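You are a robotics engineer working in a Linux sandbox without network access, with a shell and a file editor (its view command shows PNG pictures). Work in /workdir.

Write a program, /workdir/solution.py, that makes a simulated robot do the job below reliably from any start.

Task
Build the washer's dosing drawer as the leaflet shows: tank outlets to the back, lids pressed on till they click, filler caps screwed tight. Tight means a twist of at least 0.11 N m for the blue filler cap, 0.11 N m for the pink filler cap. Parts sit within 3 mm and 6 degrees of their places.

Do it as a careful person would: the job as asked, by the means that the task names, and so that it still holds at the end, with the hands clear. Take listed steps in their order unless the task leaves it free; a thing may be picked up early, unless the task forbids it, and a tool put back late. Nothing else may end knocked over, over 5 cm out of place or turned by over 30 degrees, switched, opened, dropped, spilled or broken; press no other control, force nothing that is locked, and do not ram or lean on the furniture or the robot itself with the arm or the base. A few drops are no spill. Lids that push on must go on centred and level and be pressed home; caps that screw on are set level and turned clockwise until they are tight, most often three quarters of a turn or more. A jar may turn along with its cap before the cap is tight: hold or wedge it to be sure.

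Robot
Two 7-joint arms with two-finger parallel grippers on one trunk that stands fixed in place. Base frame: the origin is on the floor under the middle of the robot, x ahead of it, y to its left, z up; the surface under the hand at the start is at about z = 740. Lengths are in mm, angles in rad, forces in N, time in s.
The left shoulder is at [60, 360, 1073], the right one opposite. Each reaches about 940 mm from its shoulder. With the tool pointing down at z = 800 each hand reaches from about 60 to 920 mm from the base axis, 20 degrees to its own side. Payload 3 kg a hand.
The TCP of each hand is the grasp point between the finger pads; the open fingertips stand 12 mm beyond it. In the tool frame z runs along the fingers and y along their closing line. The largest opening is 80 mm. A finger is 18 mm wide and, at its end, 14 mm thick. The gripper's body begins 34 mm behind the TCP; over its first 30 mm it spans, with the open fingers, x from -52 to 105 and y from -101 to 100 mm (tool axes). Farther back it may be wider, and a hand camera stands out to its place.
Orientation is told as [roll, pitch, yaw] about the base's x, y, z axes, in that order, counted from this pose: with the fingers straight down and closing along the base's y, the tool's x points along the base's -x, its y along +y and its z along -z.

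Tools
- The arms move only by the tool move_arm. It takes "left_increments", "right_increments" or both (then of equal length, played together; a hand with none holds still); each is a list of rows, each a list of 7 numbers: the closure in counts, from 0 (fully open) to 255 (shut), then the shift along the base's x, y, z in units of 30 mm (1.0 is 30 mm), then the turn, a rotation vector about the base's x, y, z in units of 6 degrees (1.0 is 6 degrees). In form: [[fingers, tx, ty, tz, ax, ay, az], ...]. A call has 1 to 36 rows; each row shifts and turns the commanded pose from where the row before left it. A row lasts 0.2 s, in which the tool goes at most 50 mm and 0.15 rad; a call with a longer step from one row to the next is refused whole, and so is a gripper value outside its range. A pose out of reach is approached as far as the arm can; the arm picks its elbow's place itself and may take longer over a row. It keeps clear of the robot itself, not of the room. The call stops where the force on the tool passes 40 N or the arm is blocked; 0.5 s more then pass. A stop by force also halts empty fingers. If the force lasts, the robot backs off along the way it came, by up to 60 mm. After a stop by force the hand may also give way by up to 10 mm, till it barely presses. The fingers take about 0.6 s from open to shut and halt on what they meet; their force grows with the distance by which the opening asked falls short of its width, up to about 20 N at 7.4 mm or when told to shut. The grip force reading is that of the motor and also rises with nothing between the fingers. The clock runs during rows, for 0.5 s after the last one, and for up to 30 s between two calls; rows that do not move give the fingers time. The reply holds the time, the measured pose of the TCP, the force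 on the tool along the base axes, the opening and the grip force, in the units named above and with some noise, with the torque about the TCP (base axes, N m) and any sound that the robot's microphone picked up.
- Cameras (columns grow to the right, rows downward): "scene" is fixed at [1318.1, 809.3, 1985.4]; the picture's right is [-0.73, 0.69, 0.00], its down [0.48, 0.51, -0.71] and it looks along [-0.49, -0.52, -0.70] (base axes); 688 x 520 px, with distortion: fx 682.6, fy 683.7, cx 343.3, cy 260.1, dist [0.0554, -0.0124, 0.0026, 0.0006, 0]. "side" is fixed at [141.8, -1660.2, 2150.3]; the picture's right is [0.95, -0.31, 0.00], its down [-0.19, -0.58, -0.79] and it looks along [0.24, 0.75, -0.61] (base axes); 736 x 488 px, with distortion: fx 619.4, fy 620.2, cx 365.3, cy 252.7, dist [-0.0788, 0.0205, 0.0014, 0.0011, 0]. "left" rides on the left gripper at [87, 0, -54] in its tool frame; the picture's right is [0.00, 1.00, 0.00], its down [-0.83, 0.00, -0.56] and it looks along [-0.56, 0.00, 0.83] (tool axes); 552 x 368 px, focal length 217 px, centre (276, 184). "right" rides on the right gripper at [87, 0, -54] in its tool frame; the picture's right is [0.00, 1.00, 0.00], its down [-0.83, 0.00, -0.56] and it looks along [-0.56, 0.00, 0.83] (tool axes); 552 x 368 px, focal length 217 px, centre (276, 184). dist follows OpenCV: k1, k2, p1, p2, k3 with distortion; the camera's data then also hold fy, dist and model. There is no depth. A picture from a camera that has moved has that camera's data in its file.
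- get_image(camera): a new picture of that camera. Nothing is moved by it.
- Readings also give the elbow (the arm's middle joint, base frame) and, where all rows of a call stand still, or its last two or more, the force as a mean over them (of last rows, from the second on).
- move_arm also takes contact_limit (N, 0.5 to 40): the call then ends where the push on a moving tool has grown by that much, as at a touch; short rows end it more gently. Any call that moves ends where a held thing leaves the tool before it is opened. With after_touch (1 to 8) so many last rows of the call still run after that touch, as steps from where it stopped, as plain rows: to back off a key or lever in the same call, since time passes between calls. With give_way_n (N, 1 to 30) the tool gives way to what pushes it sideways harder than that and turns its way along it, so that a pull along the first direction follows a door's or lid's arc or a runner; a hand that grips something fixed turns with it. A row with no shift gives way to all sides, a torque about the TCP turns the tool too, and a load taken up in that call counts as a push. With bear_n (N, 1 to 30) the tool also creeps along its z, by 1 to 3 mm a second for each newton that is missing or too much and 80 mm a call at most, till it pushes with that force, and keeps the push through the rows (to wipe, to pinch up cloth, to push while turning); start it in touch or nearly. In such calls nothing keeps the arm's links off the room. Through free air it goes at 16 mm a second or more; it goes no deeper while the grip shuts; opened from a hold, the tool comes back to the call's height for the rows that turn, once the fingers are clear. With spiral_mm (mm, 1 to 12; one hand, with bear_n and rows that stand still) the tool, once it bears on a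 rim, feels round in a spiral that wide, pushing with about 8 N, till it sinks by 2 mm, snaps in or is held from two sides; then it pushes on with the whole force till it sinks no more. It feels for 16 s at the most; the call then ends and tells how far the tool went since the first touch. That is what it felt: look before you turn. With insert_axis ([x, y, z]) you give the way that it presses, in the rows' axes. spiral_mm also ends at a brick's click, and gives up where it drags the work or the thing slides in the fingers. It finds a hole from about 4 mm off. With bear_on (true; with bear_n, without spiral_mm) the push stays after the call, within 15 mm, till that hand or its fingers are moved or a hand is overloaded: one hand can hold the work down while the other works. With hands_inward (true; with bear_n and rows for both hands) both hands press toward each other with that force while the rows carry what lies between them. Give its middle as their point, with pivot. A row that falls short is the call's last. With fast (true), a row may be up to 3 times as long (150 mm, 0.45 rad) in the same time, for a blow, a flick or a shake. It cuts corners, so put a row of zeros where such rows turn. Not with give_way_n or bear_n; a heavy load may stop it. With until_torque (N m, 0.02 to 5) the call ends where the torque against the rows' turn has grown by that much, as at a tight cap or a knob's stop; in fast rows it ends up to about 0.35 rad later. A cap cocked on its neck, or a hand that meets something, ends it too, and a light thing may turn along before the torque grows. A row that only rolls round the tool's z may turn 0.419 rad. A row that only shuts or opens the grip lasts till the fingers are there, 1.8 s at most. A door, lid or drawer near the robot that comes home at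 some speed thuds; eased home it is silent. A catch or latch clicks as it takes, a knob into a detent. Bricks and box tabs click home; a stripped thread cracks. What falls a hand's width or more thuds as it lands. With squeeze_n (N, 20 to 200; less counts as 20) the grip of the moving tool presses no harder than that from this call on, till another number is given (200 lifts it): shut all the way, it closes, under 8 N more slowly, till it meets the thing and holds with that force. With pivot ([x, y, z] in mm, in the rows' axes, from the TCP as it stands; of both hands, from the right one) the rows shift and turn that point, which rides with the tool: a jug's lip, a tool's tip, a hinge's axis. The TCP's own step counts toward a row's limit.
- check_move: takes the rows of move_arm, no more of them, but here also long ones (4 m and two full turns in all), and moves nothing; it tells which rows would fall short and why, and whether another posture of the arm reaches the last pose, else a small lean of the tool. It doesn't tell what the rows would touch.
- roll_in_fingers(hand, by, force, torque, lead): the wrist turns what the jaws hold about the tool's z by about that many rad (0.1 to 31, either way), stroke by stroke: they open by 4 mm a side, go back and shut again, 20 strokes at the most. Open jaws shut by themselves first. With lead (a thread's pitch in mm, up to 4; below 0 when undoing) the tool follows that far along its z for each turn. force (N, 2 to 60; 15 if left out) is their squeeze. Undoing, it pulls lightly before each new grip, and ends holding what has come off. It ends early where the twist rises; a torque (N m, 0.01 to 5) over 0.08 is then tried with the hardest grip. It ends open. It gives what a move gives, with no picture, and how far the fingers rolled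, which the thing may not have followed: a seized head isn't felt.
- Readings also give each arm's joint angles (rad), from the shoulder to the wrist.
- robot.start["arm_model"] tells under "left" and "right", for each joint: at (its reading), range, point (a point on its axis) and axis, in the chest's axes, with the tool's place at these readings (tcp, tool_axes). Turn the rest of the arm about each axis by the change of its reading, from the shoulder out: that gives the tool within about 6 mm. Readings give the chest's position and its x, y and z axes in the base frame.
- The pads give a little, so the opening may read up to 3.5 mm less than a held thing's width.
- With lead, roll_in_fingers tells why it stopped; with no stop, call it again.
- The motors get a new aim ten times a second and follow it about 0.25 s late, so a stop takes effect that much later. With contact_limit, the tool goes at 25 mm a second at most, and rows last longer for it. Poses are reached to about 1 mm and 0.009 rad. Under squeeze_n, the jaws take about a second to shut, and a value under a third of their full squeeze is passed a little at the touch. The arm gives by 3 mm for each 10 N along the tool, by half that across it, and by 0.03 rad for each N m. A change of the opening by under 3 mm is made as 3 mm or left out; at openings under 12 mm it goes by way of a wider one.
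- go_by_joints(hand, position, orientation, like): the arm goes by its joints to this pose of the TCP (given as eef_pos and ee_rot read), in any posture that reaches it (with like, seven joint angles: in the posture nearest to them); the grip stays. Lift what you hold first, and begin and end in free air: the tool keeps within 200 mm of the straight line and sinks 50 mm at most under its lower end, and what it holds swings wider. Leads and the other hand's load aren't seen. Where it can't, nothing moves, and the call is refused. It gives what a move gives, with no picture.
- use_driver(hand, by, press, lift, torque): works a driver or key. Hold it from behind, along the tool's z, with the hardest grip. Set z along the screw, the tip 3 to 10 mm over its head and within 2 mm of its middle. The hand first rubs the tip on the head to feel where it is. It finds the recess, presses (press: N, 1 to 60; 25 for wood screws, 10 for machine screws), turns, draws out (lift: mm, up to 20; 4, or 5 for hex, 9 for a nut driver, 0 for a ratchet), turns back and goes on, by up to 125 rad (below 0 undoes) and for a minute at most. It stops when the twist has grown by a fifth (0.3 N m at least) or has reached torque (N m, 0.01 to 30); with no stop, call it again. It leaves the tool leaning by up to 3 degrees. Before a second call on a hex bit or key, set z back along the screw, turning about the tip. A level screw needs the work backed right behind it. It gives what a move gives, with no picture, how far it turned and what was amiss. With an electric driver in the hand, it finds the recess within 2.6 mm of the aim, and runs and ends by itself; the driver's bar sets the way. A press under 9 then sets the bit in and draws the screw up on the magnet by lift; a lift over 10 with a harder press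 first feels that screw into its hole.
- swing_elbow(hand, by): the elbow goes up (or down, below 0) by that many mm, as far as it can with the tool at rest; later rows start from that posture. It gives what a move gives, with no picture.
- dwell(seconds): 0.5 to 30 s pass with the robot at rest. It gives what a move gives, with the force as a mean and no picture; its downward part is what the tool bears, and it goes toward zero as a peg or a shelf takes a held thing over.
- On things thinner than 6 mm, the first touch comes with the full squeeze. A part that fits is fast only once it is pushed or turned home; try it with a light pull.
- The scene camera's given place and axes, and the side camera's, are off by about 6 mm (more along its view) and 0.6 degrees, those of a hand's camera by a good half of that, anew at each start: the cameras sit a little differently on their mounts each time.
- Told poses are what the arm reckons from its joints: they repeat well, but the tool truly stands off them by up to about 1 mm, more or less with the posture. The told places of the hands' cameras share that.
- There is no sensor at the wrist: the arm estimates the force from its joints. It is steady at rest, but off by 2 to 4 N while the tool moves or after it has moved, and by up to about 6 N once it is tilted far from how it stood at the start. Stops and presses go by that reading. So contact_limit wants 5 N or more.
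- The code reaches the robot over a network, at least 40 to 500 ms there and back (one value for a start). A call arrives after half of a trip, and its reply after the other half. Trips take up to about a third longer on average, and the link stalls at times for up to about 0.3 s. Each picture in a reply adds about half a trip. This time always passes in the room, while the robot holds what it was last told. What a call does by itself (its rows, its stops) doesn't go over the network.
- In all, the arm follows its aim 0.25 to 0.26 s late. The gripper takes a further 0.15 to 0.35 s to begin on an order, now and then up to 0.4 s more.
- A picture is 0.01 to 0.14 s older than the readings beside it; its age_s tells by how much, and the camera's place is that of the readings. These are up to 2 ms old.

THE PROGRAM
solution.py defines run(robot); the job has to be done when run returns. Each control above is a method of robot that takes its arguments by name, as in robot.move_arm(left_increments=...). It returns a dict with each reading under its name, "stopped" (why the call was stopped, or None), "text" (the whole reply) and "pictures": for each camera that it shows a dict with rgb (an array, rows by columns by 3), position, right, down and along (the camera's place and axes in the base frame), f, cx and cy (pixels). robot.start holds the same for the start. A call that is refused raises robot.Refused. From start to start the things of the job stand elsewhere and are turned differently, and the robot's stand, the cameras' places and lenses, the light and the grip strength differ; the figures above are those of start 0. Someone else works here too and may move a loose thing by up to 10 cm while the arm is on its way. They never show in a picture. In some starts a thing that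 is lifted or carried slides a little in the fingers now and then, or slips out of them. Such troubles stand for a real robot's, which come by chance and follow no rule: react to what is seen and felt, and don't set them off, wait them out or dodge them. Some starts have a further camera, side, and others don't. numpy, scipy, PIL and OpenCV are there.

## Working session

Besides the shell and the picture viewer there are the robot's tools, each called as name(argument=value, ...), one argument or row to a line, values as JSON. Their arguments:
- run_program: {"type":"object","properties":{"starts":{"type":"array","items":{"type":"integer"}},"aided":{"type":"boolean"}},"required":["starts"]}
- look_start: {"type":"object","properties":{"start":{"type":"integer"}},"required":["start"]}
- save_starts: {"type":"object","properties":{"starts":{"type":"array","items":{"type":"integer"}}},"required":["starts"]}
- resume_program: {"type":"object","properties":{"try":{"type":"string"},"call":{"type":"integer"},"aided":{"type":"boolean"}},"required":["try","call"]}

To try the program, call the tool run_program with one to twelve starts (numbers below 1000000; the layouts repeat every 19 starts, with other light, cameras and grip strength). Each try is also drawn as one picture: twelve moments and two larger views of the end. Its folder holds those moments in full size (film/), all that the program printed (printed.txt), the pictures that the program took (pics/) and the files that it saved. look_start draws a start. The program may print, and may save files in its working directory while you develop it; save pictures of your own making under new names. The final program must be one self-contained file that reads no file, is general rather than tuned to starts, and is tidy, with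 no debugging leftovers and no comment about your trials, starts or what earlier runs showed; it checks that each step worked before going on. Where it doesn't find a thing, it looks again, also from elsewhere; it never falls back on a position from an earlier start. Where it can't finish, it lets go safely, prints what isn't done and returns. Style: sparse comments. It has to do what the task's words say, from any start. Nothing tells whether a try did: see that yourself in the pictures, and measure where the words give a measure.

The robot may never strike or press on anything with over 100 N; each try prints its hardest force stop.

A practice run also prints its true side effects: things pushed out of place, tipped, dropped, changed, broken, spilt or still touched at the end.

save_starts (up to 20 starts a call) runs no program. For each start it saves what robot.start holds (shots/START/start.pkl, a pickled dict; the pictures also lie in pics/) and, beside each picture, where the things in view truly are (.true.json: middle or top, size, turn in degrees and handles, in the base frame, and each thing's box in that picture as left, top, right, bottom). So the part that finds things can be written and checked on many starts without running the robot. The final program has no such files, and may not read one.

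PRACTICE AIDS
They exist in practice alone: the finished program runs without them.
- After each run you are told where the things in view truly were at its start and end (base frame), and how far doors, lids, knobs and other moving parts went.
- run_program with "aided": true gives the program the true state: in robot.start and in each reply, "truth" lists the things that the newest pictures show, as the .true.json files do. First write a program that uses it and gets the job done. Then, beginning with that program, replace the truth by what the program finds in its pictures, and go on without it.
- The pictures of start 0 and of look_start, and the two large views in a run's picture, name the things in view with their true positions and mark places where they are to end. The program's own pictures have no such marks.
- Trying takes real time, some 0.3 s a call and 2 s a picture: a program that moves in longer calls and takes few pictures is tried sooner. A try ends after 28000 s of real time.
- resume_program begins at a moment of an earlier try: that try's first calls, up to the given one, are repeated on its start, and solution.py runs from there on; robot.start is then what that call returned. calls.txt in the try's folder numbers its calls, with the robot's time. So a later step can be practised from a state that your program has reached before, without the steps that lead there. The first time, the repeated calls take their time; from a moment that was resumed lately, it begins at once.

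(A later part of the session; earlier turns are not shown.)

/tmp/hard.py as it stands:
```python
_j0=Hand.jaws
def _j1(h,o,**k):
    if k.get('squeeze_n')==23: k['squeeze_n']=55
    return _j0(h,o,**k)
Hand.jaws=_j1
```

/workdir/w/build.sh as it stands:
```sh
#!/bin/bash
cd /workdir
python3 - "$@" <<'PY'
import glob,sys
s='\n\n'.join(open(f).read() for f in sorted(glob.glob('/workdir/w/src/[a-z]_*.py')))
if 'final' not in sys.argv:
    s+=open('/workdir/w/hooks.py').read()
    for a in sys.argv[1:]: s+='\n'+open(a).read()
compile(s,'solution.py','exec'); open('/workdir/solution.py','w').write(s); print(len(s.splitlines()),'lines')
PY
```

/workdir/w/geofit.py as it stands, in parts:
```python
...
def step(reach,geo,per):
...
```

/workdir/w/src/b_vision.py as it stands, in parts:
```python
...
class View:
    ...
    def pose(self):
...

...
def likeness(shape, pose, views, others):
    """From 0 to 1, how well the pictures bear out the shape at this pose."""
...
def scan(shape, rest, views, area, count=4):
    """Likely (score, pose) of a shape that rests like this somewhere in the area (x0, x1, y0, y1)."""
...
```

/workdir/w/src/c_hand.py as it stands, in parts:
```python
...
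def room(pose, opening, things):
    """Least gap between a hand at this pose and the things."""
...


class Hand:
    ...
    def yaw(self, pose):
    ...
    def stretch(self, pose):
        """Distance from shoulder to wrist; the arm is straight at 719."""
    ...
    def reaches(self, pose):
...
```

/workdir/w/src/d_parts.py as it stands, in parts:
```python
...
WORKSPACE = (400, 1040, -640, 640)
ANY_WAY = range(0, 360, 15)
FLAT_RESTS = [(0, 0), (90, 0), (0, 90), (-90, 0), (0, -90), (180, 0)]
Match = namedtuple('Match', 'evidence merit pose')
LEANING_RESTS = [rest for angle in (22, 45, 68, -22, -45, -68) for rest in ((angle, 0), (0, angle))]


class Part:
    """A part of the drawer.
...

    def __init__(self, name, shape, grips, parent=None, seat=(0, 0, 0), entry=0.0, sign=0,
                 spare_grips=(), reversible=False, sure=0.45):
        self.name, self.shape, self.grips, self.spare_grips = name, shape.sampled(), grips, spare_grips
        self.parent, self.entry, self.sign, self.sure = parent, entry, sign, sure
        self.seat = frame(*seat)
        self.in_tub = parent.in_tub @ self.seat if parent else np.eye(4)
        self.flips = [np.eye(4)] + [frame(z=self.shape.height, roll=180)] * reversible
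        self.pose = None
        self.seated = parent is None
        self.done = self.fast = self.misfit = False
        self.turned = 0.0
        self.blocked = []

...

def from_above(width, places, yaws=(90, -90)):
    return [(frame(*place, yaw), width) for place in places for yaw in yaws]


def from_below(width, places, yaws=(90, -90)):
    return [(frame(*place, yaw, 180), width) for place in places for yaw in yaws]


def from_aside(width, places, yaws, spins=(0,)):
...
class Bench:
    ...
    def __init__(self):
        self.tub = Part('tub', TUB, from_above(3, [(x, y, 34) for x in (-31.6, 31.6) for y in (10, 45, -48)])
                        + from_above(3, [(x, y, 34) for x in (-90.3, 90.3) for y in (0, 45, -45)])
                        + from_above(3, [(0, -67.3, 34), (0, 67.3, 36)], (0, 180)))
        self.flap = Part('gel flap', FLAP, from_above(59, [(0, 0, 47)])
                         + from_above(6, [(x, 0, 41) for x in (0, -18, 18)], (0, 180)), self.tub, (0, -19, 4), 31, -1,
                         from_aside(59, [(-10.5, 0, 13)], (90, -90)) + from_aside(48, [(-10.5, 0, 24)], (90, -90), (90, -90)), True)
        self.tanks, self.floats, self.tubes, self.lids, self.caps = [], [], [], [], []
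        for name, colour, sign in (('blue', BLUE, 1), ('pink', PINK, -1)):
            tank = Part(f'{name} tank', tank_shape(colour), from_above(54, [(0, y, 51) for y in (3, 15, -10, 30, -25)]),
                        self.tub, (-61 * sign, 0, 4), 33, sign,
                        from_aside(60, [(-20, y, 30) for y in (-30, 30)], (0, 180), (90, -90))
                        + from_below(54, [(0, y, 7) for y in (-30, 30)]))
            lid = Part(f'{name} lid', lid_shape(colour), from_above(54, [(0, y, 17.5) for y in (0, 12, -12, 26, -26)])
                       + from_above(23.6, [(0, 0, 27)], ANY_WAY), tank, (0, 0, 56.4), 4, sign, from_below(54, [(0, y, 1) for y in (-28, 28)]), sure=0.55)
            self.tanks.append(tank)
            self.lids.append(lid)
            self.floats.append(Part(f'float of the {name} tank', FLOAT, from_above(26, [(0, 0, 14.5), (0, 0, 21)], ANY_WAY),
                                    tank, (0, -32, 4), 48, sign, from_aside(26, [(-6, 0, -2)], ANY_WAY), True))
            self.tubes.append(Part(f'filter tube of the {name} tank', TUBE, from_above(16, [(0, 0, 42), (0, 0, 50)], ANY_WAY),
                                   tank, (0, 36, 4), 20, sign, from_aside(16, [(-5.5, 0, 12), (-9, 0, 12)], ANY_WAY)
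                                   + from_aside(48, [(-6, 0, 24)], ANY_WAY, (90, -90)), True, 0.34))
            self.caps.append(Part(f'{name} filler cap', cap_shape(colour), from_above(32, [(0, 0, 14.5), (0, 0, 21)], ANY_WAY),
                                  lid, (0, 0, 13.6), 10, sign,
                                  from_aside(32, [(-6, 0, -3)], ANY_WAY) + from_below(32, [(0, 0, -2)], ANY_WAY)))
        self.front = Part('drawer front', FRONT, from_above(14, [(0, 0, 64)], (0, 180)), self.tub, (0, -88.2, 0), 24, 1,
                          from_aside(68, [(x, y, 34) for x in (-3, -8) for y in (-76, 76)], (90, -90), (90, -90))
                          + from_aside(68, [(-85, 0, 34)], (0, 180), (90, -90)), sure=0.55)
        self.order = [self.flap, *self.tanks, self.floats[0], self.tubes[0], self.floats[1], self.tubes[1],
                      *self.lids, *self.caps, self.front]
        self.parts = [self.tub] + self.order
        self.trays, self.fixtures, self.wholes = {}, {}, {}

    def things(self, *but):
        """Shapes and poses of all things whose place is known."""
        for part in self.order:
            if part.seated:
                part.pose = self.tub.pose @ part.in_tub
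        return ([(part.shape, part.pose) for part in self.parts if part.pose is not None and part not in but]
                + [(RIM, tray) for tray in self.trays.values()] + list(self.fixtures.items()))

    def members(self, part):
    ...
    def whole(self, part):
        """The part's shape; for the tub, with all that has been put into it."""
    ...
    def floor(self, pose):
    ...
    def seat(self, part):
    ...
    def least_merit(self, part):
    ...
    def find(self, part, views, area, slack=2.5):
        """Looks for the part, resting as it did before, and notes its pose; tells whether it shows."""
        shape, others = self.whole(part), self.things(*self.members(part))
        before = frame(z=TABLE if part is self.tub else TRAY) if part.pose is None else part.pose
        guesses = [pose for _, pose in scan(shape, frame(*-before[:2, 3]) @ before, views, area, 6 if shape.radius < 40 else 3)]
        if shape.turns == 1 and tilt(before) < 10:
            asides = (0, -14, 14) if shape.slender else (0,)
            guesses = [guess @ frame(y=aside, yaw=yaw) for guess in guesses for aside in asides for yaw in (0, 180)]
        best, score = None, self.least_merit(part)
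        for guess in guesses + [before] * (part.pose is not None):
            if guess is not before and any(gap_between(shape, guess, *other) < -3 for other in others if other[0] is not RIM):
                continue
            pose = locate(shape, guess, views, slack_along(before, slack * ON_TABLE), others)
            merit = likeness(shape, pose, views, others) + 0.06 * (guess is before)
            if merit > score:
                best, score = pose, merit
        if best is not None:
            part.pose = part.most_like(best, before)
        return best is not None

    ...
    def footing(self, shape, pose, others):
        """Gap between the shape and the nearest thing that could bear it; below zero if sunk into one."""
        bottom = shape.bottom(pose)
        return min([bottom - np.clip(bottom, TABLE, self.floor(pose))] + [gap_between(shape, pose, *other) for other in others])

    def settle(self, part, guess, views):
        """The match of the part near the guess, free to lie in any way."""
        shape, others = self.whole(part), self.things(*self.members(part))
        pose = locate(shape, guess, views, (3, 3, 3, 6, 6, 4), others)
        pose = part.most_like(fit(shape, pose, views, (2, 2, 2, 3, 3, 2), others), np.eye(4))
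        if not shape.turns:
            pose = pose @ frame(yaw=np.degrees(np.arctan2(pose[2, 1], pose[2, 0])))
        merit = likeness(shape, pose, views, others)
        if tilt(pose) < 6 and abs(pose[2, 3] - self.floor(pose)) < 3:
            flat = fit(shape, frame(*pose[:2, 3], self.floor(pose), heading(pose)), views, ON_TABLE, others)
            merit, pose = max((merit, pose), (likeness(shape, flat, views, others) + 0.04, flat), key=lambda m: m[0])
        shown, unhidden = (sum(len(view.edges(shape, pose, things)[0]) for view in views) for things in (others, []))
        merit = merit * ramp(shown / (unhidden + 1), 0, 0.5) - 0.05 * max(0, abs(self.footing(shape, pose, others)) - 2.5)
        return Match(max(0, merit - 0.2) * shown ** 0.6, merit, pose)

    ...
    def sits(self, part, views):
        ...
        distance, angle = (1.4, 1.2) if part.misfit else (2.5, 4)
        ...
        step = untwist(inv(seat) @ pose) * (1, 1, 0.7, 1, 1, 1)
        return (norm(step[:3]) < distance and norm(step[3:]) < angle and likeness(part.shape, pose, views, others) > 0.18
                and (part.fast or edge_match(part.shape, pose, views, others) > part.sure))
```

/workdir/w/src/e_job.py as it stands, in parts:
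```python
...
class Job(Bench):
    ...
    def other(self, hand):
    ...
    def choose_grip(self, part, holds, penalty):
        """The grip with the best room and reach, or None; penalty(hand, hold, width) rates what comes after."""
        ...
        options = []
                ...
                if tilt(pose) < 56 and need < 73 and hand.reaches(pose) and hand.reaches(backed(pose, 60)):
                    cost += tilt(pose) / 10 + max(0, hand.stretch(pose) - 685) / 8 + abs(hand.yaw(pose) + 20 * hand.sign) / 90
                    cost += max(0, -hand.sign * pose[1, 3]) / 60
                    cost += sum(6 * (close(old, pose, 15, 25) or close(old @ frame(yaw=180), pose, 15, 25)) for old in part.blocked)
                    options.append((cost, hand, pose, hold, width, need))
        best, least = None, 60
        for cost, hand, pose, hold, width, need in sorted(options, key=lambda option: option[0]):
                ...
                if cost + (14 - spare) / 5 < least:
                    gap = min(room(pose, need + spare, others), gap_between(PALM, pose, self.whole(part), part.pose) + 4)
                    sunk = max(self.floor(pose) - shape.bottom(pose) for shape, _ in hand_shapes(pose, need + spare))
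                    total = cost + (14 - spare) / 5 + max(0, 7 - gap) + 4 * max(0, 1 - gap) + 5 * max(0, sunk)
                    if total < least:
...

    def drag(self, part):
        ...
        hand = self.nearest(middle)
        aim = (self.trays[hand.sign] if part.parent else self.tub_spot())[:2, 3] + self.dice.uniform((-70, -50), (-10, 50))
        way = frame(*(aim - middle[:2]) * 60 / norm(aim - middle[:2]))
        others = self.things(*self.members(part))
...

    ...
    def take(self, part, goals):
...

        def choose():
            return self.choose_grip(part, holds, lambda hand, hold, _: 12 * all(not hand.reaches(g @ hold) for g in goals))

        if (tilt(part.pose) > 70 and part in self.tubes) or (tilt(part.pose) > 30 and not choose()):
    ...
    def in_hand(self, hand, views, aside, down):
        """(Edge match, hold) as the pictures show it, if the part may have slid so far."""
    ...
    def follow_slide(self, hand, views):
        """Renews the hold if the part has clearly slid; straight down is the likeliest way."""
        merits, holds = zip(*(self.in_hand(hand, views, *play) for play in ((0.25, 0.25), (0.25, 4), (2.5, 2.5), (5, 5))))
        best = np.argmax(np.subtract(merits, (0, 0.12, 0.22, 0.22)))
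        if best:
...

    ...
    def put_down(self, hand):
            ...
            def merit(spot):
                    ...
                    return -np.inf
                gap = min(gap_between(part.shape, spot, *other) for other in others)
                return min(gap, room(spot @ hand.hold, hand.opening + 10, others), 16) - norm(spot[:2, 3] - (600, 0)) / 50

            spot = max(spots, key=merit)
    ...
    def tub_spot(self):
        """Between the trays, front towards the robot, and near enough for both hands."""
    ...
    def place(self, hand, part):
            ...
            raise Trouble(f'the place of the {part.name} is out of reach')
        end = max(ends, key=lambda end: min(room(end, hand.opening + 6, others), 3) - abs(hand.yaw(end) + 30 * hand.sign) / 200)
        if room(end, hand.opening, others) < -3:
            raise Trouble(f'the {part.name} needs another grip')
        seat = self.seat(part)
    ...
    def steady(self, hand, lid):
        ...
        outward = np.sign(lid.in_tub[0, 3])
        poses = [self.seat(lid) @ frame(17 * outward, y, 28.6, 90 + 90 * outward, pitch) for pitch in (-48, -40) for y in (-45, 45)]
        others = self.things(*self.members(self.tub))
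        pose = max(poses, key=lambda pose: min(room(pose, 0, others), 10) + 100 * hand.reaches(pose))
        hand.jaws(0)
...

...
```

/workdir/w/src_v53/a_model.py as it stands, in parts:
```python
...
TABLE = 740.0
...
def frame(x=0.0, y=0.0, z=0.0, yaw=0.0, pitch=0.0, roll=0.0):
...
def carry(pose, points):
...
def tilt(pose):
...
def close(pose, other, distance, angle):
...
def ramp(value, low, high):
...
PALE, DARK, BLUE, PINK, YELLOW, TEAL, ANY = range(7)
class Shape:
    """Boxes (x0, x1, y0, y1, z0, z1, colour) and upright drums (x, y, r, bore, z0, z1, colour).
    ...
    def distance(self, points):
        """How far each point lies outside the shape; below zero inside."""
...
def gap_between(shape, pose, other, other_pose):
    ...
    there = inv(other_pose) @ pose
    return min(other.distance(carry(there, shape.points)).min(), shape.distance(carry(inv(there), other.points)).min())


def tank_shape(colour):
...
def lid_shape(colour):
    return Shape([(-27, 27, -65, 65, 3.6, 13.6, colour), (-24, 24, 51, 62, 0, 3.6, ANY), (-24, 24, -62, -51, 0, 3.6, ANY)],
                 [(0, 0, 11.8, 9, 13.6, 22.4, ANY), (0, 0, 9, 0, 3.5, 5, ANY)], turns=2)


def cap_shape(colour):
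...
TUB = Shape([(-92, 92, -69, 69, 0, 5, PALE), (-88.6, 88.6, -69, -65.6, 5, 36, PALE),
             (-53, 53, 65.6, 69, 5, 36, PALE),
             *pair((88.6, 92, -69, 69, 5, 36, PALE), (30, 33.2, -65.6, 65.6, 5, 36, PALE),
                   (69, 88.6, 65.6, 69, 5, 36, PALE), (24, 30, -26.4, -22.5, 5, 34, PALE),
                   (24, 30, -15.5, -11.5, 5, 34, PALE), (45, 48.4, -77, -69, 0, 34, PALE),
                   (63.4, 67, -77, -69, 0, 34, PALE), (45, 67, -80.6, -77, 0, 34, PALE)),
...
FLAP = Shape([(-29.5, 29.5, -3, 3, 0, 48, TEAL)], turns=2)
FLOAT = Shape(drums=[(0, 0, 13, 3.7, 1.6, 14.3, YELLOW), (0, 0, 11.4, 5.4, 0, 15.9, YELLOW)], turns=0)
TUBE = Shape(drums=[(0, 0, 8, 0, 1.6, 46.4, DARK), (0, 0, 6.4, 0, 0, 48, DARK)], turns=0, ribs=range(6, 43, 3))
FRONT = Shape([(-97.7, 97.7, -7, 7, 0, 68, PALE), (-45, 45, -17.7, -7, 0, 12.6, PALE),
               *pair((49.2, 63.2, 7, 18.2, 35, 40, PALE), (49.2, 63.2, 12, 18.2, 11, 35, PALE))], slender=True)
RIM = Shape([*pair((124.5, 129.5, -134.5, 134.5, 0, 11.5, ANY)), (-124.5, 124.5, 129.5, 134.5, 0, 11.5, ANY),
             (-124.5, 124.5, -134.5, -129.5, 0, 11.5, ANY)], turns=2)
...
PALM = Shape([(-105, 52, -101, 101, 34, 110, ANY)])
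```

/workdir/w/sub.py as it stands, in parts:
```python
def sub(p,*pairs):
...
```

resume_program(
  try="038_start35",
  call=217,
)

```text
start 35: the program ran to its end; ended at 658 s after 121 calls; force stops 0; side effects: none; picture: runs/056_start35/film.png
truly, at the start (base frame, mm): drawer tub middle [736.0, -69.0, 758.0], turned 26.0 degrees; blue tank middle [610.0, 144.0, 774.0], turned -100.0 degrees; filter tube middle [580.0, 318.0, 768.0], turned -100.0 degrees; level float middle [635.0, 304.0, 752.0], turned -100.0 degrees; pink tank middle [640.0, -292.0, 774.0], turned -90.0 degrees; filter tube middle [580.0, -458.0, 768.0], turned -90.0 degrees; level float middle [637.0, -454.0, 752.0], turned -90.0 degrees; gel flap middle [759.0, -310.0, 768.0], turned -90.0 degrees; drawer front middle [747.0, 199.0, 779.0], turned -100.0 degrees; blue tank lid middle [618.0, 230.0, 755.0], turned -100.0 degrees; blue filler cap middle [697.0, 293.0, 751.0], turned -100.0 degrees; pink tank lid middle [633.0, -378.0, 755.0], turned -90.0 degrees; pink filler cap middle [700.0, -454.0, 751.0], turned -90.0 degrees; detergent parts tray middle [658.0, 215.0, 746.0], turned -100.0 degrees; softener parts tray middle [675.0, -370.0, 748.0], turned -90.0 degrees
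truly, at the end (base frame, mm): drawer tub middle [609.0, -80.0, 758.0], turned -93.0 degrees; blue tank middle [624.0, -20.0, 774.0], turned -93.0 degrees; filter tube middle [653.0, -22.0, 772.0], turned -149.0 degrees; pink tank middle [618.0, -142.0, 774.0], turned -93.0 degrees; filter tube middle [647.0, -144.0, 772.0], turned -47.0 degrees; level float middle [579.0, -139.0, 756.0], turned -80.0 degrees; gel flap middle [595.0, -80.0, 768.0], turned -93.0 degrees; drawer front middle [525.0, -76.0, 776.0], turned -93.0 degrees; blue tank lid middle [617.0, -20.0, 812.0], turned -94.0 degrees; blue filler cap middle [617.0, -20.0, 821.0], turned 61.0 degrees; pink tank lid middle [611.0, -141.0, 811.0], turned -94.0 degrees; pink filler cap middle [611.0, -141.0, 820.0], turned 71.0 degrees; softener parts tray middle [675.0, -370.0, 748.0], turned -90.0 degrees; detergent parts tray middle [658.0, 215.0, 746.0], turned -100.0 degrees
truly, parts that move: green mailer left front ear turns from 90 (shut) to 0 (open) degrees: -0 at the start, -0 to -0 on the way, -0 at the end; green mailer front wall turns from 90 (shut) to 0 (open) degrees: 0 at the start, 0 to 0 on the way, 0 at the end; green mailer right front ear turns from 90 (shut) to 0 (open) degrees: -0 at the start, -0 to -0 on the way, -0 at the end; green mailer right inner wall turns from 90 (shut) to 0 (open) degrees: 0 at the start, 0 to 0 on the way, 0 at the end
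The drawer is built.
t 658.2 calls 121 pics 13 cpu 39
```

```bash
cd /workdir/w; L=../runs/056_start35/log.txt; grep "heard\|twist\|mount\|sits\|\[22\]\|\[32\]\|!!" $L | cut -c1-130 | head -40
```

```text
  33    twist 2 0.048 44.1 (615.8 -17.6 831.7 y-46.0)
  41    twist 6 0.485 30.8 (616.5 -17.8 831.6 y-145.7 t0.3,-0.0)
  49   sits blue filler cap True [-0.4 -0.2  1.  -0.2 -0.3  0. ] 0.52
  49  mount ok ['blue filler cap'] t=487
  82    twist 2 0.078 44.1 (618.3 -140.3 830.9 y99.7 t-0.1,0.4)
  90    twist 6 0.617 30.8 (619.3 -142.0 831.0 y0.1 t-0.4,-0.0)
  98   sits pink filler cap True [ 0.2  0.5  0.4 -0.   0.  -0. ] 0.62
  98  mount ok ['pink filler cap'] t=599
 116   sits drawer front True [ 0.2 -1.   2.1  1.  -0.   0.5] 0.67
 116  mount ok ['drawer front'] t=638
 118   sits gel flap True [ 0.5  0.   0.2 -0.   0.1  0.3] 0.47
 118   sits blue lid True [ 0.   0.3 -0.1 -0.1 -0.  -0.4] 0.88
 118   sits pink lid True [ 0.1  1.4 -1.2 -0.1  0.4 -0.3] 0.83
 118   sits blue filler cap True [-0.2  1.   0.4 -0.2  0.   0. ] 0.69
 118   sits pink filler cap True [-0.1  0.7  1.   0.1 -0.1  0. ] 0.64
 118   sits drawer front True [ 0.5 -0.7  1.6  0.7  0.4  0.6] 0.71
```

```bash
cd /workdir/w; sed -i 's/=55/=200/' /tmp/hard.py; ./build.sh /tmp/res.py /tmp/hard.py; awk 'length>120{print FILENAME":"FNR": "length}' src/*.py; python3 -m pyflakes --version 2>&1 | head -1
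```

```text
1688 lines
src/a_model.py:226: 123
src/d_parts.py:76: 132
src/d_parts.py:84: 153
src/d_parts.py:87: 124
src/d_parts.py:89: 126
src/d_parts.py:92: 127
src/d_parts.py:137: 128
src/d_parts.py:143: 126
src/d_parts.py:163: 128
src/d_parts.py:177: 122
src/d_parts.py:219: 121
src/e_job.py:167: 126
src/e_job.py:169: 132
src/e_job.py:178: 121
src/e_job.py:189: 123
src/e_job.py:249: 123
src/e_job.py:318: 122
src/e_job.py:347: 122
src/e_job.py:427: 128
src/e_job.py:466: 132
python3.13: No module named pyflakes
```

resume_program(
  try="038_start35",
  call=217,
)

```text
start 35: the program ran to its end; ended at 653 s after 120 calls; force stops 0; side effects: none; picture: runs/057_start35/film.png
truly, at the start (base frame, mm): drawer tub middle [736.0, -69.0, 758.0], turned 26.0 degrees; blue tank middle [610.0, 144.0, 774.0], turned -100.0 degrees; filter tube middle [580.0, 318.0, 768.0], turned -100.0 degrees; level float middle [635.0, 304.0, 752.0], turned -100.0 degrees; pink tank middle [640.0, -292.0, 774.0], turned -90.0 degrees; filter tube middle [580.0, -458.0, 768.0], turned -90.0 degrees; level float middle [637.0, -454.0, 752.0], turned -90.0 degrees; gel flap middle [759.0, -310.0, 768.0], turned -90.0 degrees; drawer front middle [747.0, 199.0, 779.0], turned -100.0 degrees; blue tank lid middle [618.0, 230.0, 755.0], turned -100.0 degrees; blue filler cap middle [697.0, 293.0, 751.0], turned -100.0 degrees; pink tank lid middle [633.0, -378.0, 755.0], turned -90.0 degrees; pink filler cap middle [700.0, -454.0, 751.0], turned -90.0 degrees; detergent parts tray middle [658.0, 215.0, 746.0], turned -100.0 degrees; softener parts tray middle [675.0, -370.0, 748.0], turned -90.0 degrees
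truly, at the end (base frame, mm): drawer tub middle [607.0, -81.0, 758.0], turned -92.0 degrees; blue tank middle [622.0, -20.0, 774.0], turned -93.0 degrees; pink tank middle [618.0, -142.0, 774.0], turned -93.0 degrees; gel flap middle [593.0, -81.0, 768.0], turned -92.0 degrees; drawer front middle [524.0, -77.0, 776.0], turned -92.0 degrees; blue tank lid middle [615.0, -20.0, 812.0], turned -93.0 degrees; blue filler cap middle [615.0, -20.0, 821.0], turned 62.0 degrees; pink tank lid middle [611.0, -142.0, 811.0], turned -93.0 degrees; pink filler cap middle [611.0, -142.0, 820.0], turned 72.0 degrees; softener parts tray middle [675.0, -370.0, 748.0], turned -90.0 degrees; detergent parts tray middle [658.0, 215.0, 746.0], turned -100.0 degrees
truly, parts that move: green mailer right inner wall turns from 90 (shut) to 0 (open) degrees: 0 at the start, 0 to 0 on the way, 0 at the end; green mailer right front ear turns from 90 (shut) to 0 (open) degrees: -0 at the start, -0 to -0 on the way, -0 at the end; green mailer right outer wall turns from 90 (shut) to 0 (open) degrees: -0 at the start, -0 to -0 on the way, -0 at the end
The drawer is built.
t 653.2 calls 120 pics 13 cpu 35
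```

```bash
cd /workdir/w; L=../runs/057_start35/log.txt; grep "heard\|twist\|mount\|sits\|\[22\]\|\[32\]\|!!" $L | cut -c1-130 | head -30
```

```text
  33    twist 2 0.012 44.1 (615.3 -17.4 831.5 y-46.0 t-0.1,-0.4)
  41    twist 6 0.510 30.8 (615.1 -17.7 830.5 y-145.3 t0.2,-0.2)
  49   sits blue filler cap True [-0.1 -0.6  0.5 -0.3 -0.2 -0. ] 0.57
  49  mount ok ['blue filler cap'] t=487
  82    twist 2 0.118 43.9 (618.1 -140.0 831.6 y99.7 t-0.2,0.1)
  90    twist 6 0.590 30.8 (619.4 -141.9 831.2 y-0.0 t-0.5,-0.1)
  98   sits pink filler cap True [ 0.2  1.3  0.4 -0.1 -0.  -0. ] 0.63
  98  mount ok ['pink filler cap'] t=600
 116   sits drawer front True [ 0.1 -1.   1.9  1.  -0.1  0.3] 0.72
 116  mount ok ['drawer front'] t=637
 118   sits gel flap True [ 0.2 -0.1  0.7 -0.   0.   0.2] 0.48
 118   sits blue lid True [-0.1  0.2 -0.1  0.   0.  -0.5] 0.87
 118   sits pink lid True [ 0.2  1.9 -0.8  0.1  0.4 -0.3] 0.91
 118   sits blue filler cap True [-0.3  0.9  0.5 -0.1 -0.   0. ] 0.67
 118   sits pink filler cap True [-0.2  1.   1.5  0.1 -0.1  0. ] 0.64
 118   sits drawer front True [ 0.4 -0.7  1.7  0.6  0.2  0.7] 0.68
```

```bash
cd /workdir/w; cat > /tmp/e.py <<'E'
exec(open('/workdir/w/sub.py').read())
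sub('src/a_model.py',
("""    return min(other.distance(carry(there, shape.points)).min(), shape.distance(carry(inv(there), other.points)).min())
""","""    return min(other.distance(carry(there, shape.points)).min(),
               shape.distance(carry(inv(there), other.points)).min())
"""),
("""    return Shape([(-27, 27, -65, 65, 3.6, 13.6, colour), (-24, 24, 51, 62, 0, 3.6, ANY), (-24, 24, -62, -51, 0, 3.6, ANY)],
""","""    return Shape([(-27, 27, -65, 65, 3.6, 13.6, colour),
                  (-24, 24, 51, 62, 0, 3.6, ANY), (-24, 24, -62, -51, 0, 3.6, ANY)],
"""))
s=open('/workdir/w/src/d_parts.py').read()
a=s.index("        self.tub = Part('tub'"); b=s.index("        self.order = [")
s=s[:a]+'''        self.tub = Part(
            'tub', TUB,
            from_above(3, [(x, y, 34) for x in (-31.6, 31.6) for y in (10, 45, -48)])
            + from_above(3, [(x, y, 34) for x in (-90.3, 90.3) for y in (0, 45, -45)])
            + from_above(3, [(0, -67.3, 34), (0, 67.3, 36)], (0, 180)))
        self.flap = Part(
            'gel flap', FLAP,
            from_above(59, [(0, 0, 47)]) + from_above(6, [(x, 0, 41) for x in (0, -18, 18)], (0, 180)),
            from_aside(59, [(-10.5, 0, 13)], BOTH_WAYS) + from_aside(48, [(-10.5, 0, 24)], BOTH_WAYS, BOTH_WAYS),
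            parent=self.tub, seat=(0, -19, 4), entry=31, sign=-1, reversible=True)
        self.tanks, self.floats, self.tubes, self.lids, self.caps = [], [], [], [], []
        for name, colour, sign in (('blue', BLUE, 1), ('pink', PINK, -1)):
            self.tanks.append(Part(
                f'{name} tank', tank_shape(colour),
                from_above(54, [(0, y, 51) for y in (3, 15, -10, 30, -25)]),
                from_aside(60, [(-20, y, 30) for y in (-30, 30)], (0, 180), BOTH_WAYS)
                + from_below(54, [(0, y, 7) for y in (-30, 30)]),
                parent=self.tub, seat=(-61 * sign, 0, 4), entry=33, sign=sign))
            self.floats.append(Part(
                f'float of the {name} tank', FLOAT,
                from_above(26, [(0, 0, 14.5), (0, 0, 21)], ANY_WAY),
                from_aside(26, [(-6, 0, -2)], ANY_WAY),
                parent=self.tanks[-1], seat=(0, -32, 4), entry=48, sign=sign, reversible=True))
            self.tubes.append(Part(
                f'filter tube of the {name} tank', TUBE,
                from_above(16, [(0, 0, 42), (0, 0, 50)], ANY_WAY),
                from_aside(16, [(-5.5, 0, 12), (-9, 0, 12)], ANY_WAY)
                + from_aside(48, [(-6, 0, 24)], ANY_WAY, BOTH_WAYS),
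                parent=self.tanks[-1], seat=(0, 36, 4), entry=20, sign=sign, reversible=True, sure=0.34))
            self.lids.append(Part(
                f'{name} lid', lid_shape(colour),
                from_above(54, [(0, y, 17.5) for y in (0, 12, -12, 26, -26)]) + from_above(23.6, [(0, 0, 27)], ANY_WAY),
                from_below(54, [(0, y, 1) for y in (-28, 28)]),
                parent=self.tanks[-1], seat=(0, 0, 56.4), entry=4, sign=sign, sure=0.55))
            self.caps.append(Part(
                f'{name} filler cap', cap_shape(colour),
                from_above(32, [(0, 0, 14.5), (0, 0, 21)], ANY_WAY),
                from_aside(32, [(-6, 0, -3)], ANY_WAY) + from_below(32, [(0, 0, -2)], ANY_WAY),
                parent=self.lids[-1], seat=(0, 0, 13.6), entry=10, sign=sign))
        self.front = Part(
            'drawer front', FRONT,
            from_above(14, [(0, 0, 64)], (0, 180)),
            from_aside(68, [(x, y, 34) for x in (-3, -8) for y in (-76, 76)], BOTH_WAYS, BOTH_WAYS)
            + from_aside(68, [(-85, 0, 34)], (0, 180), BOTH_WAYS),
            parent=self.tub, seat=(0, -88.2, 0), entry=24, sign=1, sure=0.55)
'''+s[b:]
open('/workdir/w/src/d_parts.py','w').write(s)
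sub('src/d_parts.py',
("ANY_WAY = range(0, 360, 15)\n","ANY_WAY = range(0, 360, 15)\nBOTH_WAYS = (90, -90)\n"),
("""Match = namedtuple('Match', 'evidence merit pose')
LEANING_RESTS = [rest for angle in (22, 45, 68, -22, -45, -68) for rest in ((angle, 0), (0, angle))]
""","""LEANING_RESTS = [rest for angle in (22, 45, 68, -22, -45, -68) for rest in ((angle, 0), (0, angle))]
Match = namedtuple('Match', 'evidence merit pose')
"""),
("def from_above(width, places, yaws=(90, -90)):","def from_above(width, places, yaws=BOTH_WAYS):"),
("def from_below(width, places, yaws=(90, -90)):","def from_below(width, places, yaws=BOTH_WAYS):"),
("""    def __init__(self, name, shape, grips, parent=None, seat=(0, 0, 0), entry=0.0, sign=0,
                 spare_grips=(), reversible=False, sure=0.45):""","""    def __init__(self, name, shape, grips, spare_grips=(), parent=None, seat=(0, 0, 0), entry=0.0, sign=0,
                 reversible=False, sure=0.45):"""),
("""        guesses = [pose for _, pose in scan(shape, frame(*-before[:2, 3]) @ before, views, area, 6 if shape.radius < 40 else 3)]
""","""        rest = frame(*-before[:2, 3]) @ before
        guesses = [pose for _, pose in scan(shape, rest, views, area, 6 if shape.radius < 40 else 3)]
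"""),
("""        best, score = None, self.least_merit(part)
        for guess in guesses + [before] * (part.pose is not None):
            if guess is not before and any(gap_between(shape, guess, *other) < -3 for other in others if other[0] is not RIM):
                continue
""","""        guesses = [guess for guess in guesses
                   if all(gap_between(shape, guess, other, at) >= -3 for other, at in others if other is not RIM)]
        best, score = None, self.least_merit(part)
        for guess in guesses + [before] * (part.pose is not None):
"""),
("""        return min([bottom - np.clip(bottom, TABLE, self.floor(pose))] + [gap_between(shape, pose, *other) for other in others])
""","""        over_floor = bottom - np.clip(bottom, TABLE, self.floor(pose))
        return min([over_floor] + [gap_between(shape, pose, *other) for other in others])
"""),
("""        merit = merit * ramp(shown / (unhidden + 1), 0, 0.5) - 0.05 * max(0, abs(self.footing(shape, pose, others)) - 2.5)
""","""        merit *= ramp(shown / (unhidden + 1), 0, 0.5)
        merit -= 0.05 * max(0, abs(self.footing(shape, pose, others)) - 2.5)
"""),
("""        return (norm(step[:3]) < distance and norm(step[3:]) < angle and likeness(part.shape, pose, views, others) > 0.18
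""","""        return (norm(step[:3]) < distance and norm(step[3:]) < angle
                and likeness(part.shape, pose, views, others) > 0.18
"""))
sub('src/e_job.py',
("""                    cost += tilt(pose) / 10 + max(0, hand.stretch(pose) - 685) / 8 + abs(hand.yaw(pose) + 20 * hand.sign) / 90
                    cost += max(0, -hand.sign * pose[1, 3]) / 60
                    cost += sum(6 * (close(old, pose, 15, 25) or close(old @ frame(yaw=180), pose, 15, 25)) for old in part.blocked)
""","""                    cost += tilt(pose) / 10 + max(0, hand.stretch(pose) - 685) / 8
                    cost += abs(hand.yaw(pose) + 20 * hand.sign) / 90 + max(0, -hand.sign * pose[1, 3]) / 60
                    cost += sum(6 * close(old @ frame(yaw=yaw), pose, 15, 25)
                                for old in part.blocked for yaw in (0, 180))
"""),
("""                    gap = min(room(pose, need + spare, others), gap_between(PALM, pose, self.whole(part), part.pose) + 4)
""","""                    gap = min(room(pose, need + spare, others),
                              gap_between(PALM, pose, self.whole(part), part.pose) + 4)
"""),
("""        aim = (self.trays[hand.sign] if part.parent else self.tub_spot())[:2, 3] + self.dice.uniform((-70, -50), (-10, 50))
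""","""        towards = self.trays[hand.sign] if part.parent else self.tub_spot()
        aim = towards[:2, 3] + self.dice.uniform((-70, -50), (-10, 50))
"""),
("""        def choose():
            return self.choose_grip(part, holds, lambda hand, hold, _: 12 * all(not hand.reaches(g @ hold) for g in goals))
""","""        def penalty(hand, hold, _):
            return 12 * all(not hand.reaches(goal @ hold) for goal in goals)

        choose = functools.partial(self.choose_grip, part, holds, penalty)"""),
("""        merits, holds = zip(*(self.in_hand(hand, views, *play) for play in ((0.25, 0.25), (0.25, 4), (2.5, 2.5), (5, 5))))
""","""        slides = (0.25, 0.25), (0.25, 4), (2.5, 2.5), (5, 5)
        merits, holds = zip(*(self.in_hand(hand, views, *slide) for slide in slides))
"""),
("""                gap = min(gap_between(part.shape, spot, *other) for other in others)
                return min(gap, room(spot @ hand.hold, hand.opening + 10, others), 16) - norm(spot[:2, 3] - (600, 0)) / 50
""","""                gaps = [gap_between(part.shape, spot, *other) for other in others]
                gaps.append(room(spot @ hand.hold, hand.opening + 10, others))
                return min(*gaps, 16) - norm(spot[:2, 3] - (600, 0)) / 50
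"""),
("""        end = max(ends, key=lambda end: min(room(end, hand.opening + 6, others), 3) - abs(hand.yaw(end) + 30 * hand.sign) / 200)
""","""        end = max(ends, key=lambda end: min(room(end, hand.opening + 6, others), 3)
                  - abs(hand.yaw(end) + 30 * hand.sign) / 200)
"""),
("""        poses = [self.seat(lid) @ frame(17 * outward, y, 28.6, 90 + 90 * outward, pitch) for pitch in (-48, -40) for y in (-45, 45)]
""","""        poses = [self.seat(lid) @ frame(17 * outward, y, 28.6, 90 + 90 * outward, pitch)
                 for pitch in (-48, -40) for y in (-45, 45)]
"""))
E
python3 /tmp/e.py; awk 'length>120{print FILENAME":"FNR": "length}' src/*.py; grep -n -A12 "def take(self" src/e_job.py
python3 - <<'E'
import glob,numpy as np
def mk(d):
    g={}; exec('\n\n'.join(open(f).read() for f in sorted(glob.glob(f'/workdir/w/{d}/[a-z]_*.py'))),g); return g['Bench']()
A,B=mk('src'),mk('src_v53')
for a,b in zip(A.parts,B.parts):
    same=lambda x,y:len(x)==len(y) and all(np.allclose(p[0],q[0]) and p[1]==q[1] for p,q in zip(x,y))
    print(a.name==b.name,same(a.grips,b.grips),same(a.spare_grips,b.spare_grips),np.allclose(a.in_tub,b.in_tub),(a.entry,a.sign,a.sure,len(a.flips))==(b.entry,b.sign,b.sure,len(b.flips)),end=' | ')
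E
./build.sh
```

```text
246:    def take(self, part, goals):
247-        """Picks the part up so that it can be set down upright, best at one of the goals."""
248-        holds = self.leaned(self.handles(part), (0, -7, 7, -14, 14, -22, 22, -33, 33, -44, 44))
249-        holds = [(cost, hold, width) for cost, hold, width in holds if PALM.bottom(hold) > 2]
250-
251-        def penalty(hand, hold, _):
252-            return 12 * all(not hand.reaches(goal @ hold) for goal in goals)
253-
254-        choose = functools.partial(self.choose_grip, part, holds, penalty)
255-        if (tilt(part.pose) > 70 and part in self.tubes) or (tilt(part.pose) > 30 and not choose()):
256-            return self.take_up_fallen(part)
257-        return self.pick(part, choose)
258-
True True True True True | True True True True True | True True True True True | True True True True True | True True True True True | True True True True True | True True True True True | True True True True True | True True True True True | True True True True True | True True True True True | True True True True True | True True False True True | 1698 lines
```

run_program(
  starts=[37,38,39,40,41,42],
)

```text
start 37: the program ran to its end; ended at 702 s after 354 calls; force stops 0; side effects: none; picture: runs/058_start37/film.png
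truly, at the start (base frame, mm): drawer tub middle [706.0, -158.0, 758.0], turned 97.0 degrees; blue tank middle [690.0, 94.0, 774.0], turned -83.0 degrees; filter tube middle [608.0, 250.0, 768.0], turned -83.0 degrees; level float middle [665.0, 254.0, 752.0], turned -83.0 degrees; pink tank middle [700.0, -335.0, 774.0], turned -91.0 degrees; filter tube middle [637.0, -500.0, 768.0], turned -91.0 degrees; level float middle [694.0, -497.0, 752.0], turned -91.0 degrees; gel flap middle [818.0, -355.0, 768.0], turned -91.0 degrees; drawer front middle [803.0, 187.0, 779.0], turned -83.0 degrees; blue tank lid middle [671.0, 178.0, 755.0], turned -83.0 degrees; blue filler cap middle [728.0, 262.0, 751.0], turned -83.0 degrees; pink tank lid middle [691.0, -421.0, 755.0], turned -91.0 degrees; pink filler cap middle [757.0, -498.0, 751.0], turned -91.0 degrees; detergent parts tray middle [714.0, 176.0, 746.0], turned -83.0 degrees; softener parts tray middle [734.0, -413.0, 748.0], turned -91.0 degrees
truly, at the end (base frame, mm): drawer tub middle [646.0, -121.0, 758.0], turned -90.0 degrees; blue tank middle [659.0, -60.0, 774.0], turned -90.0 degrees; level float middle [619.0, -60.0, 756.0], turned -97.0 degrees; pink tank middle [659.0, -182.0, 774.0], turned -90.0 degrees; filter tube middle [687.0, -182.0, 772.0], turned -61.0 degrees; level float middle [620.0, -182.0, 756.0], turned -76.0 degrees; gel flap middle [632.0, -122.0, 768.0], turned -90.0 degrees; drawer front middle [562.0, -121.0, 776.0], turned -90.0 degrees; blue tank lid middle [651.0, -60.0, 811.0], turned -90.0 degrees; blue filler cap middle [651.0, -60.0, 820.0], turned 67.0 degrees; pink tank lid middle [651.0, -182.0, 811.0], turned -90.0 degrees; pink filler cap middle [651.0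, -182.0, 820.0], turned 74.0 degrees; softener parts tray middle [734.0, -413.0, 748.0], turned -91.0 degrees; detergent parts tray middle [714.0, 176.0, 746.0], turned -83.0 degrees
The drawer is built.
t 701.4 calls 354 pics 67 cpu 131

start 38: the program ran to its end; ended at 797 s after 342 calls; force stops 0; side effects: none; picture: runs/058_start38/film.png
truly, at the start (base frame, mm): drawer tub middle [644.0, -12.0, 758.0], turned 37.0 degrees; blue tank middle [573.0, 196.0, 774.0], turned -92.0 degrees; filter tube middle [518.0, 364.0, 768.0], turned -92.0 degrees; level float middle [575.0, 358.0, 752.0], turned -92.0 degrees; pink tank middle [579.0, -232.0, 774.0], turned -92.0 degrees; filter tube middle [513.0, -395.0, 768.0], turned -92.0 degrees; level float middle [570.0, -393.0, 752.0], turned -92.0 degrees; gel flap middle [697.0, -254.0, 768.0], turned -92.0 degrees; drawer front middle [700.0, 270.0, 779.0], turned -92.0 degrees; blue tank lid middle [568.0, 282.0, 755.0], turned -92.0 degrees; blue filler cap middle [638.0, 356.0, 751.0], turned -92.0 degrees; pink tank lid middle [632.0, -335.0, 755.0], turned 89.0 degrees; pink filler cap middle [633.0, -396.0, 751.0], turned -92.0 degrees; detergent parts tray middle [610.0, 273.0, 746.0], turned -92.0 degrees; softener parts tray middle [611.0, -311.0, 748.0], turned -92.0 degrees
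truly, at the end (base frame, mm): drawer tub middle [548.0, -17.0, 758.0], turned -91.0 degrees; blue tank middle [563.0, 44.0, 774.0], turned -92.0 degrees; filter tube middle [592.0, 43.0, 772.0], turned -140.0 degrees; pink tank middle [560.0, -78.0, 774.0], turned -92.0 degrees; filter tube middle [588.0, -79.0, 772.0], turned -64.0 degrees; level float middle [520.0, -77.0, 756.0], turned -79.0 degrees; gel flap middle [534.0, -16.0, 768.0], turned -91.0 degrees; drawer front middle [464.0, -15.0, 776.0], turned -91.0 degrees; blue tank lid middle [555.0, 44.0, 811.0], turned -92.0 degrees; blue filler cap middle [555.0, 44.0, 820.0], turned 56.0 degrees; pink tank lid middle [553.0, -78.0, 811.0], turned 88.0 degrees; pink filler cap middle [553.0, -78.0, 820.0], turned 99.0 degrees; softener parts tray middle [611.0, -311.0, 748.0], turned -92.0 degrees; detergent parts tray middle [610.0, 273.0, 746.0], turned -92.0 degrees
The drawer is built.
t 796.4 calls 342 pics 68 cpu 132

start 39: the program ran to its end; ended at 762 s after 343 calls; force stops 0; side effects: none; picture: runs/058_start39/film.png
truly, at the start (base frame, mm): drawer tub middle [747.0, 24.0, 758.0], turned 82.0 degrees; blue tank middle [690.0, 252.0, 774.0], turned -90.0 degrees; filter tube middle [630.0, 418.0, 768.0], turned -90.0 degrees; level float middle [687.0, 414.0, 752.0], turned -90.0 degrees; pink tank middle [696.0, -196.0, 774.0], turned -83.0 degrees; filter tube middle [656.0, -368.0, 768.0], turned -83.0 degrees; level float middle [712.0, -357.0, 752.0], turned -83.0 degrees; gel flap middle [815.0, -200.0, 768.0], turned -83.0 degrees; drawer front middle [815.0, 330.0, 779.0], turned -90.0 degrees; blue tank lid middle [701.0, 342.0, 755.0], turned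 -105.0 degrees; blue filler cap middle [750.0, 414.0, 751.0], turned -90.0 degrees; pink tank lid middle [699.0, -282.0, 755.0], turned -83.0 degrees; pink filler cap middle [774.0, -350.0, 751.0], turned -83.0 degrees; softener parts tray middle [740.0, -270.0, 748.0], turned -83.0 degrees; detergent parts tray middle [725.0, 330.0, 746.0], turned -90.0 degrees
truly, at the end (base frame, mm): drawer tub middle [671.0, 31.0, 758.0], turned -91.0 degrees; blue tank middle [685.0, 92.0, 774.0], turned -92.0 degrees; filter tube middle [714.0, 90.0, 772.0], turned -122.0 degrees; level float middle [647.0, 93.0, 756.0], turned -93.0 degrees; pink tank middle [682.0, -30.0, 774.0], turned -92.0 degrees; filter tube middle [711.0, -31.0, 772.0], turned -37.0 degrees; level float middle [644.0, -29.0, 756.0], turned -41.0 degrees; gel flap middle [658.0, 31.0, 768.0], turned -91.0 degrees; drawer front middle [588.0, 33.0, 776.0], turned -91.0 degrees; blue tank lid middle [678.0, 92.0, 812.0], turned -92.0 degrees; blue filler cap middle [678.0, 92.0, 821.0], turned 58.0 degrees; pink tank lid middle [675.0, -30.0, 811.0], turned -92.0 degrees; pink filler cap middle [675.0, -30.0, 820.0], turned 64.0 degrees; detergent parts tray middle [725.0, 330.0, 746.0], turned -90.0 degrees; softener parts tray middle [740.0, -270.0, 748.0], turned -83.0 degrees
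truly, parts that move: green mailer right front ear turns from 90 (shut) to 0 (open) degrees: -0 at the start, -0 to -0 on the way, -0 at the end
The drawer is built.
t 761.9 calls 343 pics 69 cpu 136

start 40: the program ran to its end; ended at 670 s after 345 calls; force stops 0; side effects: none; picture: runs/058_start40/film.png
truly, at the start (base frame, mm): drawer tub middle [792.0, 6.0, 758.0], turned 153.0 degrees; blue tank middle [691.0, 238.0, 774.0], turned -80.0 degrees; filter tube middle [602.0, 390.0, 768.0], turned -80.0 degrees; level float middle [658.0, 396.0, 752.0], turned -80.0 degrees; pink tank middle [684.0, -186.0, 774.0], turned -92.0 degrees; filter tube middle [617.0, -349.0, 768.0], turned -92.0 degrees; level float middle [674.0, -347.0, 752.0], turned -92.0 degrees; gel flap middle [802.0, -209.0, 768.0], turned -92.0 degrees; drawer front middle [799.0, 337.0, 779.0], turned -80.0 degrees; blue tank lid middle [668.0, 321.0, 755.0], turned -80.0 degrees; blue filler cap middle [720.0, 408.0, 751.0], turned -80.0 degrees; pink tank lid middle [673.0, -271.0, 755.0], turned -92.0 degrees; pink filler cap middle [753.0, -349.0, 751.0], turned -29.0 degrees; softener parts tray middle [716.0, -265.0, 748.0], turned -92.0 degrees; detergent parts tray middle [711.0, 321.0, 746.0], turned -80.0 degrees
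truly, at the end (base frame, mm): drawer tub middle [652.0, 28.0, 758.0], turned -92.0 degrees; blue tank middle [667.0, 88.0, 774.0], turned -93.0 degrees; filter tube middle [695.0, 87.0, 772.0], turned -113.0 degrees; level float middle [627.0, 91.0, 756.0], turned -143.0 degrees; pink tank middle [662.0, -34.0, 774.0], turned -93.0 degrees; filter tube middle [691.0, -35.0, 772.0], turned -72.0 degrees; level float middle [624.0, -32.0, 756.0], turned -81.0 degrees; gel flap middle [639.0, 28.0, 768.0], turned -92.0 degrees; drawer front middle [568.0, 31.0, 776.0], turned -92.0 degrees; blue tank lid middle [660.0, 89.0, 811.0], turned -93.0 degrees; blue filler cap middle [660.0, 89.0, 820.0], turned 68.0 degrees; pink tank lid middle [655.0, -33.0, 811.0], turned -93.0 degrees; pink filler cap middle [655.0, -33.0, 820.0], turned 133.0 degrees; detergent parts tray middle [711.0, 321.0, 746.0], turned -80.0 degrees; softener parts tray middle [716.0, -265.0, 748.0], turned -92.0 degrees
truly, parts that move: green mailer front wall turns from 90 (shut) to 0 (open) degrees: 0 at the start, 0 to 0 on the way, 0 at the end; green mailer right front ear turns from 90 (shut) to 0 (open) degrees: -0 at the start, -0 to -0 on the way, -0 at the end
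The drawer is built.
t 669.6 calls 345 pics 71 cpu 142

start 41: the program ran to its end; ended at 692 s after 359 calls; force stops 0; side effects: none; picture: runs/058_start41/film.png
truly, at the start (base frame, mm): drawer tub middle [759.0, 37.0, 758.0], turned -49.0 degrees; blue tank middle [690.0, 242.0, 774.0], turned -83.0 degrees; filter tube middle [610.0, 400.0, 768.0], turned -83.0 degrees; level float middle [667.0, 402.0, 752.0], turned -83.0 degrees; pink tank middle [690.0, -192.0, 774.0], turned -90.0 degrees; filter tube middle [630.0, -358.0, 768.0], turned -90.0 degrees; level float middle [687.0, -354.0, 752.0], turned -90.0 degrees; gel flap middle [809.0, -210.0, 768.0], turned -90.0 degrees; drawer front middle [805.0, 334.0, 779.0], turned -83.0 degrees; blue tank lid middle [673.0, 326.0, 755.0], turned -83.0 degrees; blue filler cap middle [730.0, 410.0, 751.0], turned -83.0 degrees; pink tank lid middle [683.0, -278.0, 755.0], turned -90.0 degrees; pink filler cap middle [750.0, -354.0, 751.0], turned -90.0 degrees; softener parts tray middle [725.0, -270.0, 748.0], turned -90.0 degrees; detergent parts tray middle [715.0, 323.0, 746.0], turned -83.0 degrees
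truly, at the end (base frame, mm): drawer tub middle [660.0, 28.0, 758.0], turned -91.0 degrees; blue tank middle [674.0, 89.0, 774.0], turned -92.0 degrees; filter tube middle [703.0, 88.0, 772.0], turned -130.0 degrees; level float middle [635.0, 90.0, 756.0], turned -97.0 degrees; pink tank middle [672.0, -33.0, 774.0], turned -92.0 degrees; filter tube middle [701.0, -34.0, 772.0], turned -61.0 degrees; level float middle [632.0, -32.0, 756.0], turned -77.0 degrees; gel flap middle [647.0, 29.0, 768.0], turned -91.0 degrees; drawer front middle [577.0, 31.0, 776.0], turned -91.0 degrees; blue tank lid middle [667.0, 89.0, 811.0], turned -92.0 degrees; blue filler cap middle [667.0, 89.0, 820.0], turned 65.0 degrees; pink tank lid middle [665.0, -33.0, 811.0], turned -92.0 degrees; pink filler cap middle [665.0, -33.0, 820.0], turned 58.0 degrees; detergent parts tray middle [715.0, 323.0, 746.0], turned -83.0 degrees; softener parts tray middle [725.0, -270.0, 748.0], turned -90.0 degrees
truly, parts that move: green mailer front wall turns from 90 (shut) to 0 (open) degrees: 0 at the start, 0 to 0 on the way, 0 at the end; green mailer right front ear turns from 90 (shut) to 0 (open) degrees: -0 at the start, -0 to -0 on the way, -0 at the end
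The drawer is built.
t 691.9 calls 359 pics 68 cpu 134

start 42: the program ran to its end; ended at 663 s after 341 calls; force stops 0; side effects: none; picture: runs/058_start42/film.png
truly, at the start (base frame, mm): drawer tub middle [735.0, 113.0, 758.0], turned -32.0 degrees; blue tank middle [694.0, 302.0, 774.0], turned -90.0 degrees; filter tube middle [634.0, 468.0, 768.0], turned -90.0 degrees; level float middle [691.0, 464.0, 752.0], turned -90.0 degrees; pink tank middle [684.0, -135.0, 774.0], turned -86.0 degrees; filter tube middle [635.0, -304.0, 768.0], turned -86.0 degrees; level float middle [676.0, -285.0, 752.0], turned 93.0 degrees; gel flap middle [803.0, -145.0, 768.0], turned -86.0 degrees; drawer front middle [819.0, 380.0, 779.0], turned -90.0 degrees; blue tank lid middle [687.0, 388.0, 755.0], turned -90.0 degrees; blue filler cap middle [754.0, 464.0, 751.0], turned -90.0 degrees; pink tank lid middle [682.0, -221.0, 755.0], turned -86.0 degrees; pink filler cap middle [738.0, -282.0, 751.0], turned -105.0 degrees; softener parts tray middle [724.0, -210.0, 748.0], turned -86.0 degrees
truly, at the end (base frame, mm): drawer tub middle [664.0, 83.0, 758.0], turned -92.0 degrees; blue tank middle [679.0, 144.0, 774.0], turned -93.0 degrees; filter tube middle [708.0, 143.0, 772.0], turned -122.0 degrees; pink tank middle [674.0, 22.0, 774.0], turned -92.0 degrees; filter tube middle [703.0, 22.0, 772.0], turned -59.0 degrees; level float middle [634.0, 24.0, 756.0], turned 93.0 degrees; gel flap middle [650.0, 84.0, 768.0], turned -92.0 degrees; drawer front middle [580.0, 86.0, 776.0], turned -92.0 degrees; blue tank lid middle [672.0, 144.0, 811.0], turned -92.0 degrees; blue filler cap middle [672.0, 144.0, 820.0], turned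 57.0 degrees; pink tank lid middle [667.0, 23.0, 811.0], turned -92.0 degrees; pink filler cap middle [667.0, 23.0, 820.0], turned 85.0 degrees; detergent parts tray middle [729.0, 380.0, 746.0], turned -90.0 degrees; softener parts tray middle [724.0, -210.0, 748.0], turned -86.0 degrees
The drawer is built.
t 663.2 calls 341 pics 68 cpu 133
```

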